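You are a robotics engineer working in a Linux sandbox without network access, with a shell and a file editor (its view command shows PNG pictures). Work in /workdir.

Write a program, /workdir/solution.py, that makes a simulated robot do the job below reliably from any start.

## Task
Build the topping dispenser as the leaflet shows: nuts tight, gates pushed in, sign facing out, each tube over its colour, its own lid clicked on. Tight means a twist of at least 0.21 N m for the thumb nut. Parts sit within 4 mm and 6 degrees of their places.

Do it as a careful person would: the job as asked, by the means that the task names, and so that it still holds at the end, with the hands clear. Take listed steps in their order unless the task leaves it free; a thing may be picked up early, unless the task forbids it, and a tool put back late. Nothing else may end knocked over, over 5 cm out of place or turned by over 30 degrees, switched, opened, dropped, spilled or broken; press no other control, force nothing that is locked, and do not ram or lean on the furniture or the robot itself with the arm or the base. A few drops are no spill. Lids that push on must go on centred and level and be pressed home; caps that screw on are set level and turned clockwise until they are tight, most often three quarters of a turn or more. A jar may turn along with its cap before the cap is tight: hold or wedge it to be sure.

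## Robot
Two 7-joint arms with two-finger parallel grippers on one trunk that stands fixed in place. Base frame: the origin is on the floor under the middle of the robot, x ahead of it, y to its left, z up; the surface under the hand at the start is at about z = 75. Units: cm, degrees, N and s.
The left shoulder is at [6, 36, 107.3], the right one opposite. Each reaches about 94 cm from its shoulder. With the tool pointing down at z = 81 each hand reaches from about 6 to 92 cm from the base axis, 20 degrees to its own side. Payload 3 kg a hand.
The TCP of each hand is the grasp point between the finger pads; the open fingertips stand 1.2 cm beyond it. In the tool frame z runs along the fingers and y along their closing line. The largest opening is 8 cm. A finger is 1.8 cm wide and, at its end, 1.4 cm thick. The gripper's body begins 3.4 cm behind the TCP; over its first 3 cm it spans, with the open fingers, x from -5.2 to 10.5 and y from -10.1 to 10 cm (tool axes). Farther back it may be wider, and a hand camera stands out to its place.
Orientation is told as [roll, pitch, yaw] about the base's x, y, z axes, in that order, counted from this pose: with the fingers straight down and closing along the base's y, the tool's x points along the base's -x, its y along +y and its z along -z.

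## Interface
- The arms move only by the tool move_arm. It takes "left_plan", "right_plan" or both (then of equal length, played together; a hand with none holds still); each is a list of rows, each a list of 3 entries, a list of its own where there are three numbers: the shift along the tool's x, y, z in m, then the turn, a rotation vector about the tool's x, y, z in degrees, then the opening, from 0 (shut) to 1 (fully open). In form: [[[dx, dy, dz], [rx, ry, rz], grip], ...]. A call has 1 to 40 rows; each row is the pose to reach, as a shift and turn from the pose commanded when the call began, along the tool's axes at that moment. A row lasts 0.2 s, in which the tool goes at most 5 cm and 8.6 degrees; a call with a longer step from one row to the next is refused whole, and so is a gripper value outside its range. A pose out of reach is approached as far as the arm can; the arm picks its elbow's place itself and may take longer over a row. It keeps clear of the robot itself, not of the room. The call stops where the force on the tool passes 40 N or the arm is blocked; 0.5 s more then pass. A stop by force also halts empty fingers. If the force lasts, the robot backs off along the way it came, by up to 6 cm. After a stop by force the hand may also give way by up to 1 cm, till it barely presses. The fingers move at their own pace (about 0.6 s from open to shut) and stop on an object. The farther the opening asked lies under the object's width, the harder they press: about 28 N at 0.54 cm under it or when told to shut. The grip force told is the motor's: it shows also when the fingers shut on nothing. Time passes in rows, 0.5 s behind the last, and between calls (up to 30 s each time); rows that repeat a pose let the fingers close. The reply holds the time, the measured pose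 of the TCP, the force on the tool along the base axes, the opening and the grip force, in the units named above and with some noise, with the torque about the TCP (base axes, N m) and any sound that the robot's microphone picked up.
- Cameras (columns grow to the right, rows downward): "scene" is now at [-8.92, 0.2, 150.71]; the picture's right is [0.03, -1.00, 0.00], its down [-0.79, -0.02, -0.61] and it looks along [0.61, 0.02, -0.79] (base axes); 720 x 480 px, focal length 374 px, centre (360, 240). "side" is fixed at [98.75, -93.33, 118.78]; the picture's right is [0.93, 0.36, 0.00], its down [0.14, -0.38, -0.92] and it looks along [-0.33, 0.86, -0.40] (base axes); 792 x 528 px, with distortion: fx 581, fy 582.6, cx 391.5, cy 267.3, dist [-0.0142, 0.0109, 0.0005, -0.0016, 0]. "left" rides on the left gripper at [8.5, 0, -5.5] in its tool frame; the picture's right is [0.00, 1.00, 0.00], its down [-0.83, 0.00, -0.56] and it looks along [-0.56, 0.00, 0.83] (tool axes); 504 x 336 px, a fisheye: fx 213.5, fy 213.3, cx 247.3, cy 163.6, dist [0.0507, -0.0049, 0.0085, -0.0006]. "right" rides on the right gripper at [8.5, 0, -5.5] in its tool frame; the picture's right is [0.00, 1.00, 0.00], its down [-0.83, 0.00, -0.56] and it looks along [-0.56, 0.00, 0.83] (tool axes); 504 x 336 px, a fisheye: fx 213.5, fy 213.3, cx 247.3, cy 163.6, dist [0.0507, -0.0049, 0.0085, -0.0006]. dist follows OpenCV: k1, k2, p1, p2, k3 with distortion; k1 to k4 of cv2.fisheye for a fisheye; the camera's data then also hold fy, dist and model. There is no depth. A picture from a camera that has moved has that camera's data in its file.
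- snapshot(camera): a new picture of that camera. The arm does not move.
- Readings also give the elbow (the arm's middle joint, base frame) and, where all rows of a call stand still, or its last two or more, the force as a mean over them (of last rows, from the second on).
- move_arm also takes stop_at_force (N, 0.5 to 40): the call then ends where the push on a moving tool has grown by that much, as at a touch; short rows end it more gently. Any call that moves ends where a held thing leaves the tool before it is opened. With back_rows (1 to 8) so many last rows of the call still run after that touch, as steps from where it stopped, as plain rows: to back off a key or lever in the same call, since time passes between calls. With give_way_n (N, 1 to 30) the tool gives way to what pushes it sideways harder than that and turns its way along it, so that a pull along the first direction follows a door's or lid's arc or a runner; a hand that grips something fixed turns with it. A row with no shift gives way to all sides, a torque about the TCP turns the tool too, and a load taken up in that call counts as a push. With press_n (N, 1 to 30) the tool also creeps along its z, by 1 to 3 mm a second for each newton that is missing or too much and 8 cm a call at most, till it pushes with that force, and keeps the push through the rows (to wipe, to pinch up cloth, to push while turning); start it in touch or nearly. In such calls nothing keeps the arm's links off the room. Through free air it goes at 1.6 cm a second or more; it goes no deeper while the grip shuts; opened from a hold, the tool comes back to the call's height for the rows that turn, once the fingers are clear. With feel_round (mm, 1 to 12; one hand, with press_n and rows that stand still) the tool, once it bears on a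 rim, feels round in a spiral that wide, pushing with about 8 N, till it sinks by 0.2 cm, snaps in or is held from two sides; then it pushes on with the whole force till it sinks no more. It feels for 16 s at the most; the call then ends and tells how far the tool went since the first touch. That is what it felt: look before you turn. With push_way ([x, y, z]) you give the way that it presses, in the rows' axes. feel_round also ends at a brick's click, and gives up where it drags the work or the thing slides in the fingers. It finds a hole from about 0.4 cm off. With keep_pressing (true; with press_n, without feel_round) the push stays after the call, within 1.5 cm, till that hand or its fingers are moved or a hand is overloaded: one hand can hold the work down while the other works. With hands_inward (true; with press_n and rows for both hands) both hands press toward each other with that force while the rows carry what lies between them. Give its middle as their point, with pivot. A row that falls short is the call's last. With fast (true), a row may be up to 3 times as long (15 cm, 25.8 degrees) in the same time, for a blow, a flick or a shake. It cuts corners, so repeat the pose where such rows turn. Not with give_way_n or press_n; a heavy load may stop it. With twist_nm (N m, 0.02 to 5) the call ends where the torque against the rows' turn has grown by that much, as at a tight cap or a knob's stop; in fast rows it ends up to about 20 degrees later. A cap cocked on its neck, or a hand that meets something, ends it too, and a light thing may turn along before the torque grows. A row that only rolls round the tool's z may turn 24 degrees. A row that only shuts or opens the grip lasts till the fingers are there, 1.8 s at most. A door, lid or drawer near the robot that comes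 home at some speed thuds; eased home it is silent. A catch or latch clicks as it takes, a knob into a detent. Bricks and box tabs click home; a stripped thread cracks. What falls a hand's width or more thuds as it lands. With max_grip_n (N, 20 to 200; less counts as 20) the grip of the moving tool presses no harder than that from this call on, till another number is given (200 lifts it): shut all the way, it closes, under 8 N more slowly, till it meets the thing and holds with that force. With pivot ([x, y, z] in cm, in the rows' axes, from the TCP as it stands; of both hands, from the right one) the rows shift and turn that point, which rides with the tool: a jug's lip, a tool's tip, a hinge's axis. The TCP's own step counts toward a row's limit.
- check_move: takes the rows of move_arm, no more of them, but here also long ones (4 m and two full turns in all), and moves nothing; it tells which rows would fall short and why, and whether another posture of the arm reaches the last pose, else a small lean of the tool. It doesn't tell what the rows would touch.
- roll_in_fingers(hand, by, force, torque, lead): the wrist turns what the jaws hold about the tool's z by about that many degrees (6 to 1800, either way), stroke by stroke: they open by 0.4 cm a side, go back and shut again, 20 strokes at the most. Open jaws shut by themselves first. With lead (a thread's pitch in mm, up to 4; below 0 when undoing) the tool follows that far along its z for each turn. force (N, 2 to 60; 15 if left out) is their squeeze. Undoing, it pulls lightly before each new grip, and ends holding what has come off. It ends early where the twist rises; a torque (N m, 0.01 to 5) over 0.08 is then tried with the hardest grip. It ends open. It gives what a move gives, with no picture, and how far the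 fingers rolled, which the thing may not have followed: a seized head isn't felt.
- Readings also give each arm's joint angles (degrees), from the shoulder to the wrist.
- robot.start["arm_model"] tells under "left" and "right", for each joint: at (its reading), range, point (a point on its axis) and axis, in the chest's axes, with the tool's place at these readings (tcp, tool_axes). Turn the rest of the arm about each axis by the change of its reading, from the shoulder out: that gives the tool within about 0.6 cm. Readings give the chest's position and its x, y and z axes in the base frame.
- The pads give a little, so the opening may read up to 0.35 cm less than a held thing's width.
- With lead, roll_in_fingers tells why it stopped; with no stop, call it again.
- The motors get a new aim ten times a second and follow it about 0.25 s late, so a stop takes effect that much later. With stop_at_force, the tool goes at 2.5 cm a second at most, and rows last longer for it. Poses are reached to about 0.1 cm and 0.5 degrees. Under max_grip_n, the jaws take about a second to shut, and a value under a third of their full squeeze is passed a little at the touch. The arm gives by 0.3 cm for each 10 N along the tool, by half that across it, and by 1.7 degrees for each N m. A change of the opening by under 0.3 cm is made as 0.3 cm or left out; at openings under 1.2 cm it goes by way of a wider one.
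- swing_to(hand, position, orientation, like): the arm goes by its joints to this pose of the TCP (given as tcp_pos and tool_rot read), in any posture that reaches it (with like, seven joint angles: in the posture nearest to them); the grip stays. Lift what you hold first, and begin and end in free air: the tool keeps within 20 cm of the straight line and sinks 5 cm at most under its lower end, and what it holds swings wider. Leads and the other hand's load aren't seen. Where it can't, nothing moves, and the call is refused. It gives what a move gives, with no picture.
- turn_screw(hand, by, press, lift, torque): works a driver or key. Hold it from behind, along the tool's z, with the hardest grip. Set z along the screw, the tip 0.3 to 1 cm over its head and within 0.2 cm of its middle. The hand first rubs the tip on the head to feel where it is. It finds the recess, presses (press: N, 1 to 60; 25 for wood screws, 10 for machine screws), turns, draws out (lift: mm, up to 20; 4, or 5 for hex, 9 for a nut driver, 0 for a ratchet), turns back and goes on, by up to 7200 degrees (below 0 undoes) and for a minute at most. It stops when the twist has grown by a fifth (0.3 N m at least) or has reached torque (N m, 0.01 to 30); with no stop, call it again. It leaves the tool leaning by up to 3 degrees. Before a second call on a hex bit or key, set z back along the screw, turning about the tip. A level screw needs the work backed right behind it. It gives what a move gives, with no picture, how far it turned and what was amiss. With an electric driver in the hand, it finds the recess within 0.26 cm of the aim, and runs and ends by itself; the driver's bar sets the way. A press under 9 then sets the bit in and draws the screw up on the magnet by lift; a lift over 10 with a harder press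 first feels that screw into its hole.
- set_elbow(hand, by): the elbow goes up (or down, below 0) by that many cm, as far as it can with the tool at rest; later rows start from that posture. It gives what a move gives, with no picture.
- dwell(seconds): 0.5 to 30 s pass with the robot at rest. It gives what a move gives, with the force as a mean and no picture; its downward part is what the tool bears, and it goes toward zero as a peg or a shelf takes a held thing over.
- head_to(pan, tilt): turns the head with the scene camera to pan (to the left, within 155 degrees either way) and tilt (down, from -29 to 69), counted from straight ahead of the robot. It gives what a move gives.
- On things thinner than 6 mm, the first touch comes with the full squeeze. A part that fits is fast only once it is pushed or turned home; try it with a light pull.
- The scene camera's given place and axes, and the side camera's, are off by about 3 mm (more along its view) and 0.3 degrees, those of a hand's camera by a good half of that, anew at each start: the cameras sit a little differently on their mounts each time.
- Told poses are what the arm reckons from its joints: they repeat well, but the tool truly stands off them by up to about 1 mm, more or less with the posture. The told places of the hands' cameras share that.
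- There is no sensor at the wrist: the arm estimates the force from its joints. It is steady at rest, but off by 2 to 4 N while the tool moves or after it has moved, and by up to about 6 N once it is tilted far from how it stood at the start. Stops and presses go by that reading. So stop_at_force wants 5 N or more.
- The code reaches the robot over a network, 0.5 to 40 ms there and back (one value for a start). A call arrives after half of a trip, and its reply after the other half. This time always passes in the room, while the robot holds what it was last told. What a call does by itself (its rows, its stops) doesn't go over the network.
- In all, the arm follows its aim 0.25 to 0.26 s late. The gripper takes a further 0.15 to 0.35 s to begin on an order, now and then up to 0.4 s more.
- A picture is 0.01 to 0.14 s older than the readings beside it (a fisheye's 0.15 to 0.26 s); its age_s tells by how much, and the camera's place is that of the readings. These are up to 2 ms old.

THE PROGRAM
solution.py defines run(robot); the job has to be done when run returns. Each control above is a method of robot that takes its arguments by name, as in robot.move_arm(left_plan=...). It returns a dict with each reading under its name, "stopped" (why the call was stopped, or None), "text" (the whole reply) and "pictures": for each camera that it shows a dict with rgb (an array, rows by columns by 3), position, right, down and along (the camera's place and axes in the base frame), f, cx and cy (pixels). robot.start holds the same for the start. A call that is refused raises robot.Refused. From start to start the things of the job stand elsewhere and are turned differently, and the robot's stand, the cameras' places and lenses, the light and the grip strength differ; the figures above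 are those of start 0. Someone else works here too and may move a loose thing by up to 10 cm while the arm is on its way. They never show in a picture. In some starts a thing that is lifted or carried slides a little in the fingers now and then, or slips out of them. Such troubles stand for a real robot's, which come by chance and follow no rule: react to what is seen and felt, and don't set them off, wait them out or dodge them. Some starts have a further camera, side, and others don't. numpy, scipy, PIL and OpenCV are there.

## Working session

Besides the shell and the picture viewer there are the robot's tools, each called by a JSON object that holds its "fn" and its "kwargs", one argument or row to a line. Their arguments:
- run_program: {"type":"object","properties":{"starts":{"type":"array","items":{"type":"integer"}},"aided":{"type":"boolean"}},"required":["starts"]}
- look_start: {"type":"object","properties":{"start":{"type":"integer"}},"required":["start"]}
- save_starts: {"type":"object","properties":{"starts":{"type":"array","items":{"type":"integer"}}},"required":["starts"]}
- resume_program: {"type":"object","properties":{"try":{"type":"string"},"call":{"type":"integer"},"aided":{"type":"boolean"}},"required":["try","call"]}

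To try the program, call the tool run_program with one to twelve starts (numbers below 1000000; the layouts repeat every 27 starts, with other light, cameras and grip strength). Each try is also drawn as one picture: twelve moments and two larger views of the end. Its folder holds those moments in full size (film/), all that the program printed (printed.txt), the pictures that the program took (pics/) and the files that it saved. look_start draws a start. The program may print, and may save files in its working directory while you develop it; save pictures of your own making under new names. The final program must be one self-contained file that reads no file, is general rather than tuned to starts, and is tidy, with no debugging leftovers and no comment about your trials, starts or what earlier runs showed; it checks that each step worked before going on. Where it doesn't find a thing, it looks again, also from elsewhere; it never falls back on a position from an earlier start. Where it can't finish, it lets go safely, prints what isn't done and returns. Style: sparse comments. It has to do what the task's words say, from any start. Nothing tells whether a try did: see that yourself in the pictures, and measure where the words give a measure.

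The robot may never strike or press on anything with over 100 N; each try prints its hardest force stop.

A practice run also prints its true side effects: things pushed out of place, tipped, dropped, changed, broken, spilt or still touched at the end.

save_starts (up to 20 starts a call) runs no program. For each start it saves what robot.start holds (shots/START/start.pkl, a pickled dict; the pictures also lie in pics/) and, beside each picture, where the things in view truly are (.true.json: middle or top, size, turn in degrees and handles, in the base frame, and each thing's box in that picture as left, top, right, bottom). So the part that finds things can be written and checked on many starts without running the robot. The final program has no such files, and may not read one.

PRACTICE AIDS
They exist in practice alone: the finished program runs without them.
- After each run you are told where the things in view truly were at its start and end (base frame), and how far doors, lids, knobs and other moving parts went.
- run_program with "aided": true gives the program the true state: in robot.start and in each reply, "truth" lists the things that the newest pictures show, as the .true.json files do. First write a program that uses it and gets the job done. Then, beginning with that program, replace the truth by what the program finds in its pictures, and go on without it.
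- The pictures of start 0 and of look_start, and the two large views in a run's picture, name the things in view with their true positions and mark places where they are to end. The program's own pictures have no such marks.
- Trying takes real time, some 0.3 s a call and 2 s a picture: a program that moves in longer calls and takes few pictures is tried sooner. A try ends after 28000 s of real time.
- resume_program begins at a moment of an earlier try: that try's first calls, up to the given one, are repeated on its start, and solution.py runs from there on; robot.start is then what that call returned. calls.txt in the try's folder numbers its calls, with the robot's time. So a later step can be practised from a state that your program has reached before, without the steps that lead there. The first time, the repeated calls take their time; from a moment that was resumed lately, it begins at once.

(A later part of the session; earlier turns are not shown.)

View /tmp/m.png

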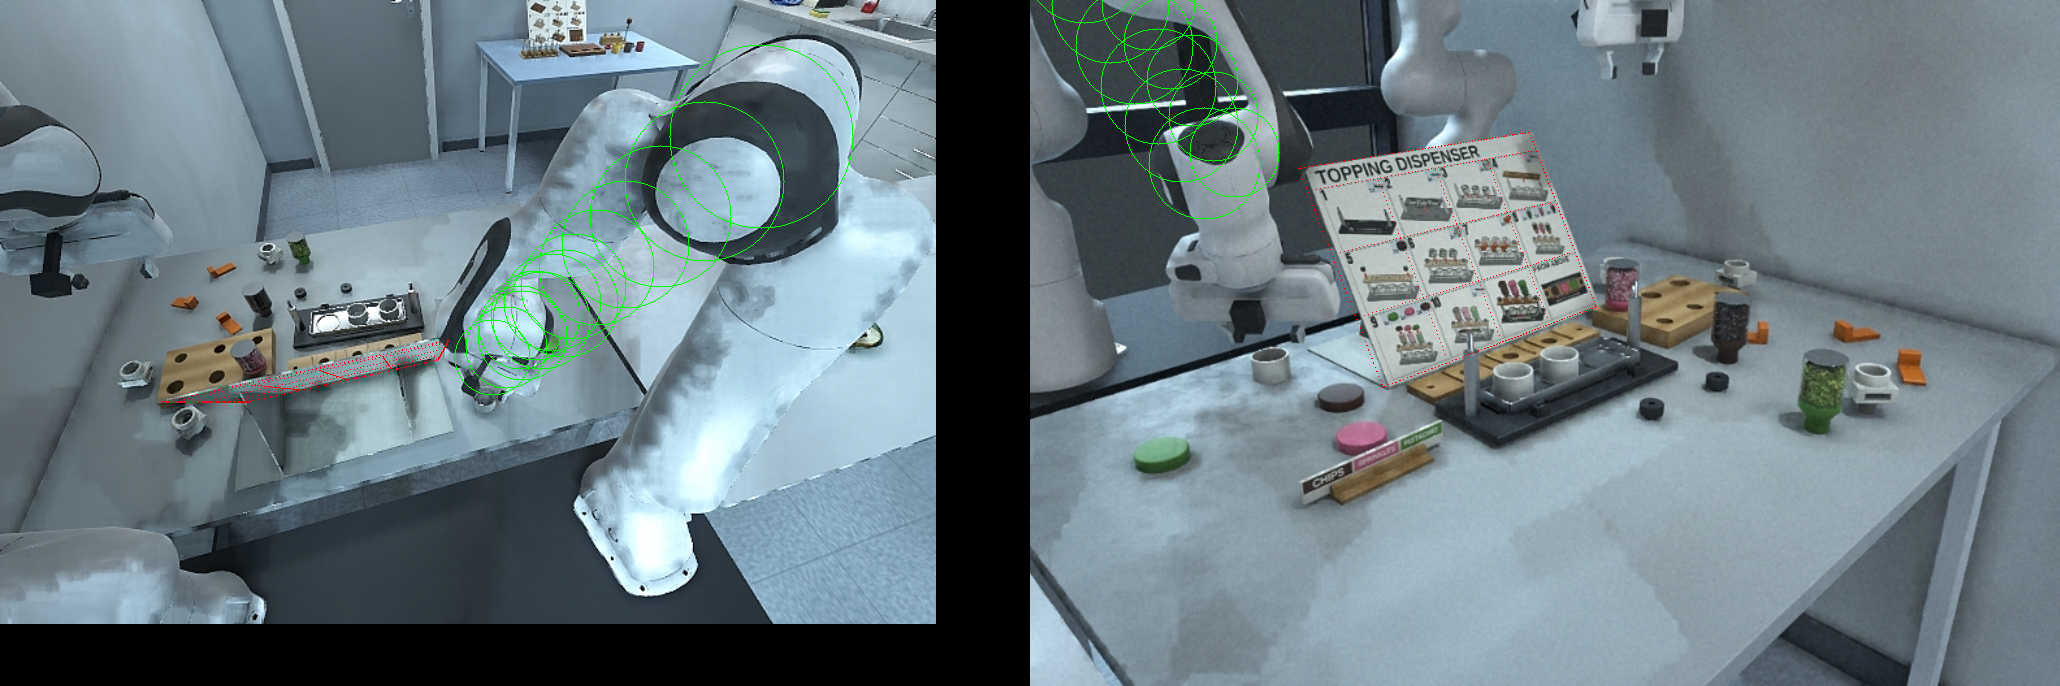

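```bash
cd /workdir && ls && wc -l src/*.py 2>/dev/null; cat build.py
```

```text
benches
build.py
dev
pics
runs
shots
solution.py
src
start0
view
  268 src/10_geometry.py
  158 src/20_parts.py
  266 src/30_view.py
  163 src/40_find.py
   85 src/45_bench.py
  282 src/50_arm.py
  238 src/60_plan.py
  223 src/70_handle.py
   69 src/90_run.py
 1752 total
"""python build.py [final] [extra.py]: concatenates src/*.py; lines ending in #DEV are kept only in practice builds."""
import sys,glob,re
final='final' in sys.argv
text=''.join(open(f).read() for f in sorted(glob.glob('/workdir/src/[0-9]*.py')))
if final: text=''.join(l for l in text.splitlines(True) if not l.rstrip().endswith('#DEV'))
else:
    text='import os\nos.environ.update(OPENBLAS_NUM_THREADS="1", OMP_NUM_THREADS="1")\n'+text
    text+=open('/workdir/dev/harness.py').read()
    for f in sys.argv[1:]: text+='RESUME = pickle.loads(%r)\n'%open(f,'rb').read() if f.endswith('.pkl') else 'LAST = %s\n'%f if f.isdigit() else open(f).read()
compile(text,'solution.py','exec'); open('/workdir/solution.py','w').write(text); print(len(text.splitlines()),'lines')
```

```bash
cd /workdir && cat src/10_geometry.py src/20_parts.py
```

```text
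"""Builds the topping dispenser in the leaflet's order. Lengths in cm, angles in degrees."""
import copy
import itertools
import time
from dataclasses import dataclass
from functools import cached_property, lru_cache, partial

import cv2
import numpy as np
from scipy.spatial.transform import Rotation

TABLE_Z = 75.0
UP = np.array([0.0, 0.0, 1.0])


class Trouble(Exception):
    """A step did not work as planned."""


# ---------------------------------------------------------------- poses and solids

def shift(x=0.0, y=0.0, z=0.0):
    pose = np.eye(4)
    pose[:3, 3] = x, y, z
    return pose


def turn(x=0.0, y=0.0, z=0.0):
    pose = np.eye(4)
    pose[:3, :3] = cv2.Rodrigues(np.radians([x, y, z], dtype=float))[0]
    return pose


def inverse(pose):
    result = np.eye(4)
    result[:3, :3] = pose[:3, :3].T
    result[:3, 3] = -pose[:3, 3] @ pose[:3, :3]
    return result


def apply(pose, points):
    return np.asarray(points) @ pose[:3, :3].T + pose[:3, 3]


def unit(vector):
    return vector / (np.linalg.norm(vector) + 1e-12)


def raised(pose, height):
    return shift(z=height) @ pose


def rotvec(rotation):
    return Rotation.from_matrix(rotation[:3, :3]).as_rotvec(degrees=True)


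def nudged(pose, change):
    """Shifts a pose and turns it about its own origin, both in base axes."""
    result = turn(*change[3:]) @ pose
    result[:3, 3] = pose[:3, 3] + change[:3]
    return result


def difference(start, end):
    return np.r_[end[:3, 3] - start[:3, 3], rotvec(end @ inverse(start))]


def apart(start, end):
    change = difference(start, end)
    return np.linalg.norm(change[:3]), np.linalg.norm(change[3:])


def between(start, end, step, turn_step, long_way=False):
    change = difference(start, end)
    if long_way:
        change[3:] -= 360 * unit(change[3:])
    count = max(1, int(np.ceil(max(np.linalg.norm(change[:3]) / step, np.linalg.norm(change[3:]) / turn_step))))
    return [nudged(start, change * k / count) for k in range(1, count + 1)]


def yaw_of(pose):
    return np.degrees(np.arctan2(pose[1, 0], pose[0, 0]))


def tilt_of(pose):
    return np.degrees(np.arccos(np.clip(pose[2, 2], -1, 1)))


def wrapped(angle, period=360):
    return (angle + period / 2) % period - period / 2


def spread(low, high, step):
    return np.linspace(low, high, max(int(np.ceil((high - low) / step - 0.013)), 1) + 1)


def midpoints(low, high, step):
    marks = spread(low, high, step)
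    return (marks[1:] + marks[:-1]) / 2


def thinned(rows, count):
    return rows[np.linspace(0, len(rows) - 1, min(count, len(rows))).astype(int)]


def segment(start, end, step):
    start, end = np.asarray(start, float), np.asarray(end, float)
    length = np.linalg.norm(end - start)
    points = start + midpoints(0, length, step)[:, None] * (end - start) / length
    return np.hstack([points, np.tile((end - start) / length, (len(points), 1))])


def rectangle(x, y, z, step):
    return np.vstack([segment((x * i, y * j, z), (-x * j, y * i, z), step) for i in (-1, 1) for j in (-1, 1)])


def circle(x, y, z, radius, step):
    angle = midpoints(0, 2 * np.pi, min(step / radius, 0.5))
    cos, sin = np.cos(angle), np.sin(angle)
    return np.column_stack([x + radius * cos, y + radius * sin, z + 0 * cos, -sin, cos, 0 * cos])


class Box:
    """A block. Its holes are drilled from above and given as x, y, radius and the height of their floor."""

    def __init__(self, x, y, z, colour=None, drawn=True, holes=()):
        self.low, self.high = np.sort(np.array([x, y, z], float)).T
        self.colour, self.drawn, self.holes = colour, drawn, holes

    def distance(self, points):
        excess = np.maximum(self.low - points, points - self.high)
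        worst = np.maximum(np.maximum(excess[..., 0], excess[..., 1]), excess[..., 2])
        outside = np.maximum(excess, 0)
        result = np.sqrt(np.einsum("...i,...i", outside, outside)) + np.minimum(worst, 0)
        for x, y, radius, floor in self.holes:
            inside = radius - np.hypot(points[..., 0] - x, points[..., 1] - y)
            result = np.maximum(result, np.minimum(inside, points[..., 2] - floor))
        return result

    def hides(self, points, eye):
        way = eye - points + 1e-9
        first, second = (self.low + 0.02 - points) / way, (self.high - 0.02 - points) / way
        enter, leave = np.minimum(first, second).max(1), np.maximum(first, second).min(1)
        return np.maximum(enter, 0) < np.minimum(leave, 1)

    def edges(self, step):
        corners = [np.where(bits, self.high, self.low) for bits in itertools.product((0, 1), repeat=3)]
        return ([segment(a, b, step) for a, b in itertools.combinations(corners, 2) if (a != b).sum() == 1]
                + [circle(x, y, self.high[2], radius, step) for x, y, radius, _ in self.holes])

    def flanks(self, eye, step):
        return []

    def skin(self, step):
        marks = [spread(low, high, step) for low, high in zip(self.low, self.high)]
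        grid = np.stack(np.meshgrid(*marks), -1).reshape(-1, 3)
        return grid[np.abs(self.distance(grid)) < 1e-6]


class Round:
    """An upright cylinder or cone, with an optional bore."""

    def __init__(self, z, radius, colour=None, bore=0.0, at=(0, 0), drawn=True):
        self.z, self.radii = z, np.broadcast_to(radius, 2)
        self.bore, self.at = bore, np.array(at, float)
        self.colour, self.drawn = colour, drawn

    def distance(self, points):
        radial = np.hypot(points[..., 0] - self.at[0], points[..., 1] - self.at[1])
        side = radial - np.interp(points[..., 2], self.z, self.radii)
        if self.bore:
            side = np.maximum(side, self.bore - radial)
        end = np.maximum(self.z[0] - points[..., 2], points[..., 2] - self.z[1])
        return np.hypot(np.maximum(side, 0), np.maximum(end, 0)) + np.minimum(np.maximum(side, end), 0)

    def hides(self, points, eye):
        way = eye - points + 1e-9
        start, flat = points[:, :2] - self.at, way[:, :2]
        a, b, c = (flat ** 2).sum(1), (start * flat).sum(1), (start ** 2).sum(1)
        root = np.sqrt(np.maximum(b * b - a * (c - (self.radii.min() - 0.02) ** 2), 0))
        ends = (np.array([[self.z[0] + 0.02], [self.z[1] - 0.02]]) - points[:, 2]) / way[:, 2]
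        enter = np.maximum(np.maximum((-b - root) / a, ends.min(0)), 0)
        leave = np.minimum(np.minimum((-b + root) / a, ends.max(0)), 1)
        widest = np.maximum(c + enter * (2 * b + enter * a), c + leave * (2 * b + leave * a))
        return (enter < leave) & (widest > (self.bore + 0.02) ** 2)

    def edges(self, step):
        rims = [circle(*self.at, z, radius, step) for z, radius in zip(self.z, self.radii)]
        return rims + [circle(*self.at, z, self.bore, step) for z in self.z if self.bore]

    def flanks(self, eye, step):
        offset = eye[:2] - self.at
        slope = (self.radii[1] - self.radii[0]) / (self.z[1] - self.z[0])
        cosine = (self.radii[0] + slope * (eye[2] - self.z[0])) / (np.hypot(*offset) + 1e-9)
        if abs(cosine) > 0.9:
            return []
        angles = np.arctan2(offset[1], offset[0]) + np.arccos(cosine) * np.array([-1, 1])
        return [segment(*[np.r_[self.at + radius * side, z] for z, radius in zip(self.z, self.radii)], step)
                for side in np.column_stack([np.cos(angles), np.sin(angles)])]

    def skin(self, step):
        rings = [(z, np.interp(z, self.z, self.radii)) for z in spread(*self.z, step)]
        rings += [(z, r) for z, radius in zip(self.z, self.radii)
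                  for r in spread(max(self.bore, 0.1), radius, step)[:-1]]
        return np.vstack([circle(*self.at, z, radius, step)[:, :3] for z, radius in rings])


class Shape:
    """A union of solids. Its edges are rows of a point and a direction."""

    def __init__(self, solids, lines=(), step=0.3):
        self.solids, self.lines, self.step = solids, list(lines), step

    def distance(self, points):
        return np.min([solid.distance(points) for solid in self.solids], axis=0)

    def hides(self, points, eye):
        return np.any([solid.hides(points, eye) for solid in self.solids], axis=0)

    @cached_property
    def creases(self):
        edges = np.vstack([edge for solid in self.solids if solid.drawn for edge in solid.edges(self.step)])
        first = np.cross(edges[:, 3:], np.where(np.abs(edges[:, 5:]) > 0.9, [1, 0, 0], UP))
        second = np.cross(edges[:, 3:], first)
        filled = sum(self.distance(edges[:, :3] + a * first + b * second) < 0
                     for a in (-0.04, 0.04) for b in (-0.02, 0.02))
        return np.vstack([edges[filled % 2 == 1]] + self.lines)

    def all_edges(self, eye):
        flanks = [edge for solid in self.solids if solid.drawn for edge in solid.flanks(eye, self.step)]
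        return np.vstack([self.creases] + flanks)

    def outline(self, eye):
        edges = self.all_edges(eye)
        return edges[~self.hides(edges[:, :3], eye)]

    @cached_property
    def skin(self):
        points = np.vstack([solid.skin(max(0.6, self.step)) for solid in self.solids])
        return points[self.distance(points) > -0.05]

    @cached_property
    def hulls(self):
        return [solid.skin(5) for solid in self.solids]

    @cached_property
    def paint(self):
        coats = [(solid.skin(2 * self.step), solid.colour) for solid in self.solids if solid.colour]
        points = np.vstack([points for points, _ in coats])
        colours = np.concatenate([[colour] * len(points) for points, colour in coats])
        outside = self.distance(points) > -0.01
        return points[outside], colours[outside]

    def painted(self, eye, count):
        """Some points of the surface (with an eye, those that it sees) and their colours."""
        points, colours = self.paint
        chosen = np.random.default_rng(0).permutation(len(points))[:count]
        if eye is not None:
            chosen = chosen[~self.hides(points[chosen], eye)]
        return points[chosen], colours[chosen]

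    @cached_property
    def centre(self):
        return (self.skin.min(0) + self.skin.max(0)) / 2

    @cached_property
    def radius(self):
        return np.linalg.norm(self.skin - self.centre, axis=1).max()


# ---------------------------------------------------------------- the kit

SIDES = (-1, 1)
PITCH = 7.6
ROW_Y = 0.7
POST_X = 14.0
CLIP_Y = -4.9
BASE_TOP = 1.6
POST_TOP = 9.4
TRAY_FLOOR = 0.4
BRIDGE_TOP = POST_TOP + 1.2
FLAVOURS = ("brown", "pink", "green")


@dataclass(frozen=True)
class Grip:
    """Where the TCP goes on a part, how wide the part is there, and the hand's turns about the part's z."""
    centre: tuple
    width: float
    yaws: tuple = (0,)
    cost: float = 0.0
    play: float = 1.6


@dataclass(eq=False)
class Kind:
    name: str
    shape: Shape
    period: int = 360
    grips: tuple = ()
    tipped: tuple = ()

    @cached_property
    def symmetries(self):
        return [turn(z=yaw) for yaw in range(0, 360, self.period or 15)]

    def resting(self, rotation):
        return shift(z=-apply(rotation, self.shape.skin)[:, 2].min()) @ rotation


@dataclass(eq=False)
class Thing:
    kind: Kind
    pose: np.ndarray
    score: float = 1.0
    flavour: str = None
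    parent: "Thing" = None

    @property
    def centre(self):
        return apply(self.pose, self.kind.shape.centre)

    def distance(self, points):
        return self.kind.shape.distance(apply(inverse(self.pose), points))


def span(half, middle=0.0):
    return middle - half, middle + half


def stand_shape():
    rib, clip = (BASE_TOP, BASE_TOP + 0.4), (BASE_TOP, 2.8)
    solids = [Box(span(15.74), span(6.03), (0, 1.43), "black")]
    for side in SIDES:
        solids += [Round((BASE_TOP, POST_TOP), 0.9, at=(side * POST_X, ROW_Y)),
                   Round((POST_TOP, 11.75), 0.37, at=(side * POST_X, ROW_Y)),
                   Box(span(6.05), span(0.14, ROW_Y + side * 4.05), rib),
                   Box(span(0.14, side * 11.85), span(2.5, ROW_Y), rib),
                   Box(span(0.15, side * 9.25), span(0.62, CLIP_Y), clip)]
        solids += [Box(span(0.84, side * 8.26), span(0.16, CLIP_Y + cheek * 0.46), clip) for cheek in SIDES]
    return Shape(solids)


def tray_shape():
    solids = [Box(span(11.2), span(3.4), (0, 0.28), "grey", drawn=False)]
    solids += [Round((0.28, 0.72), 2.94, bore=2.67, at=(k * PITCH, 0)) for k in (-1, 0, 1)]
    for side, (half, z) in itertools.product(SIDES, ((3.42, (0.2, 0.7)), (3.55, (0.7, 1.2)), (3.66, (1.2, 1.6)))):
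        solids += [Box(span(7.8 + half), span(0.05, side * half), z, drawn=False),
                   Box(span(0.05, side * (7.8 + half)), span(half), z, drawn=False)]
    return Shape(solids, [rectangle(7.8 + half, half, z, 0.3) for half, z in ((3.77, 1.6), (3.58, 1.6), (3.32, 0.28))])


def bridge_shape():
    ribs = [Box(span(0.125, k * PITCH + side * 2.645), span(2.2), (1.2, 1.6)) for k in (-1, 0, 1) for side in SIDES]
    holes = [(k * PITCH, 0, 1.15, -9) for k in (-1, 0, 1)] + [(side * POST_X, 0, 0.45, -9) for side in SIDES]
    return Shape([Box(span(15.7), span(2.8), (0, 1.2), "wood", holes=holes)] + ribs)


def valve_shape():
    return Shape([Round((0, 2.2), 1.06), Box(span(2.4), span(2.5), (2.2, 2.66), "grey"),
                  *[Box((side * 1.59, side * 2.4), span(2.5), (2.66, 3.52)) for side in SIDES],
                  Box(span(2.4), span(2.5), (3.52, 4.04), "grey"), Round((4.04, 5.5), 2.06, bore=1.6)], step=0.2)


def sign_shape():
    labels = [Box(span(2.8, 6 * k), (-0.23, -0.2), (1.4, 2.5), colour, drawn=False)
              for k, colour in enumerate(FLAVOURS, -1)]
    return Shape([Box(span(9), span(0.2), (0, 2.6))] + labels, step=0.2)


def cup_shape():
    return Shape([Round((0, 0.33), 2.45), Round((0.33, 3.15), 2.45, "grey", bore=2.16)], step=0.2)


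def gate_shape():
    return Shape([Box(span(1.39), (-1.85, 3.18), (0, 0.7), "orange"),
                  Box(span(1.34), (-3.18, -1.85), (0, 2.53), "orange")], step=0.2)


def tube_shape():
    return Shape([Round((0, 1.85), 1.48, "filled"), Round((1.85, 3.05), (1.48, 2.48), "filled"),
                  Round((3.05, 7.5), 2.48, "filled"), Round((7.5, 9.2), 2.48)], step=0.2)


def holder_shape():
    rails = [Box(span(6), (side * 0.35, side * 0.94), (0.56, 1.56), "wood") for side in SIDES]
    return Shape([Box(span(6), span(2.2), (0, 0.56), "wood")] + rails)


def axial_grips(width, *heights, yaws=(0,)):
    return tuple(Grip((0, 0, z), width, yaws, 0.3 * k) for k, z in enumerate(heights))


ON_SIDE, UPSIDE_DOWN = turn(x=90), turn(x=180)
ACROSS = (90, 270)
STAND = Kind("stand", stand_shape())
TRAY = Kind("crumb tray", tray_shape(), 180, (Grip((0, 3.6, 1.95), 0.3, (0, 180)), Grip((0, 3.6, 2.15), 0.3, (0, 180), 0.3)))
BRIDGE = Kind("bridge", bridge_shape(), 180, (Grip((0, 0, 2.46), 5.54, (90,), play=0.66), Grip((0, 0, 1.7), 5.6, cost=3)))
CUP = Kind("cup", cup_shape(), 0, axial_grips(4.9, 2.95, 3.25, 2.0), (ON_SIDE, UPSIDE_DOWN))
NUT = Kind("thumb nut", Shape([Round((0.4, 1.77), 1.46, "black", bore=0.39), Round((0, 0.4), 0.9)], step=0.2), 0,
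           axial_grips(2.95, 1.6, 1.95), (ON_SIDE,))
VALVE = Kind("valve body", valve_shape(), 180,
             axial_grips(4.1, 5.45, 5.75, yaws=range(0, 180, 15))
             + (Grip((0, 0, 3.7), 4.8, (90,), -0.5), Grip((0, 0, 3.7), 5.0, cost=0.4)),
             tuple(turn(*axis) for tilt in (56, 90, 103) for axis in ((tilt, 0), (0, tilt))) + (UPSIDE_DOWN,))
GATE = Kind("slide gate", gate_shape(), 360,
            (Grip((0, -2.9, 2.0), 2.7, ACROSS), Grip((0, -2.5, 1.9), 2.7, ACROSS, 0.3),
             Grip((0, -3.4, 2.0), 2.7, ACROSS, 1.5), Grip((0, -2.52, 2.4), 1.35, (0, 180), 0.5)),
            (turn(y=90), turn(y=-90), turn(x=90), turn(x=-160)))
TUBE = Kind("tube", tube_shape(), 0, axial_grips(5.0, 7.4, 8.4), (ON_SIDE,))
LIDS = [Kind(f"{colour} lid", Shape([Round((0, 1.37), 2.79, colour)], step=0.2), 0,
             axial_grips(5.6, 1.4, 1.7), (ON_SIDE,)) for colour in FLAVOURS]
SIGN = Kind("sign", sign_shape(), 360, (Grip((0, 0, 2.6), 0.4, (0, 180)),), (turn(x=90), turn(x=-90)))
HOLDER = Kind("sign holder", holder_shape(), 360, (Grip((0, 0, 1.95), 1.9, (0, 180)), Grip((0, 0, 2.2), 1.9, (0, 180), 0.5)))
IN_HOLDER = shift(z=0.6)
RACK_FLOOR = 0.65
RACK_HOLES = [(8.2 * k, y, radius, RACK_FLOOR) for k in (-1, 0, 1) for y, radius in ((4, 1.64), (-4, 1.25))]
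RACK = Kind("rack", Shape([Box(span(11.5), span(7), (0, 2.75), "wood", holes=RACK_HOLES)]))
LEAFLET = Kind("leaflet", Shape([Box(span(21), (0, 0.1), (0.5, 30.5), "grey")],
                                [segment((x, 0, 1.3), (x, 0, 27.4), 0.6) for x in (-10.1, 0, 10.1)]
                                + [segment((-20, 0, z), (20, 0, z), 0.6) for z in (10, 18.7, 27.4)], step=0.6))
LEAFLET_LEAN = turn(x=-30)
EASEL_FOOT = Kind("easel", Shape([Box(span(21), (0, 18.5), (0, 0.5))], step=1))
TABLE_HALF = np.array([40.5, 60.0])
TABLE = Kind("table", Shape([Box(*map(span, TABLE_HALF), (-0.1, 0), "grey")], step=1.5), 180)
WALL = Kind("wall", Shape([Box(span(150), (0, 40), (0, 100))], step=10))
```

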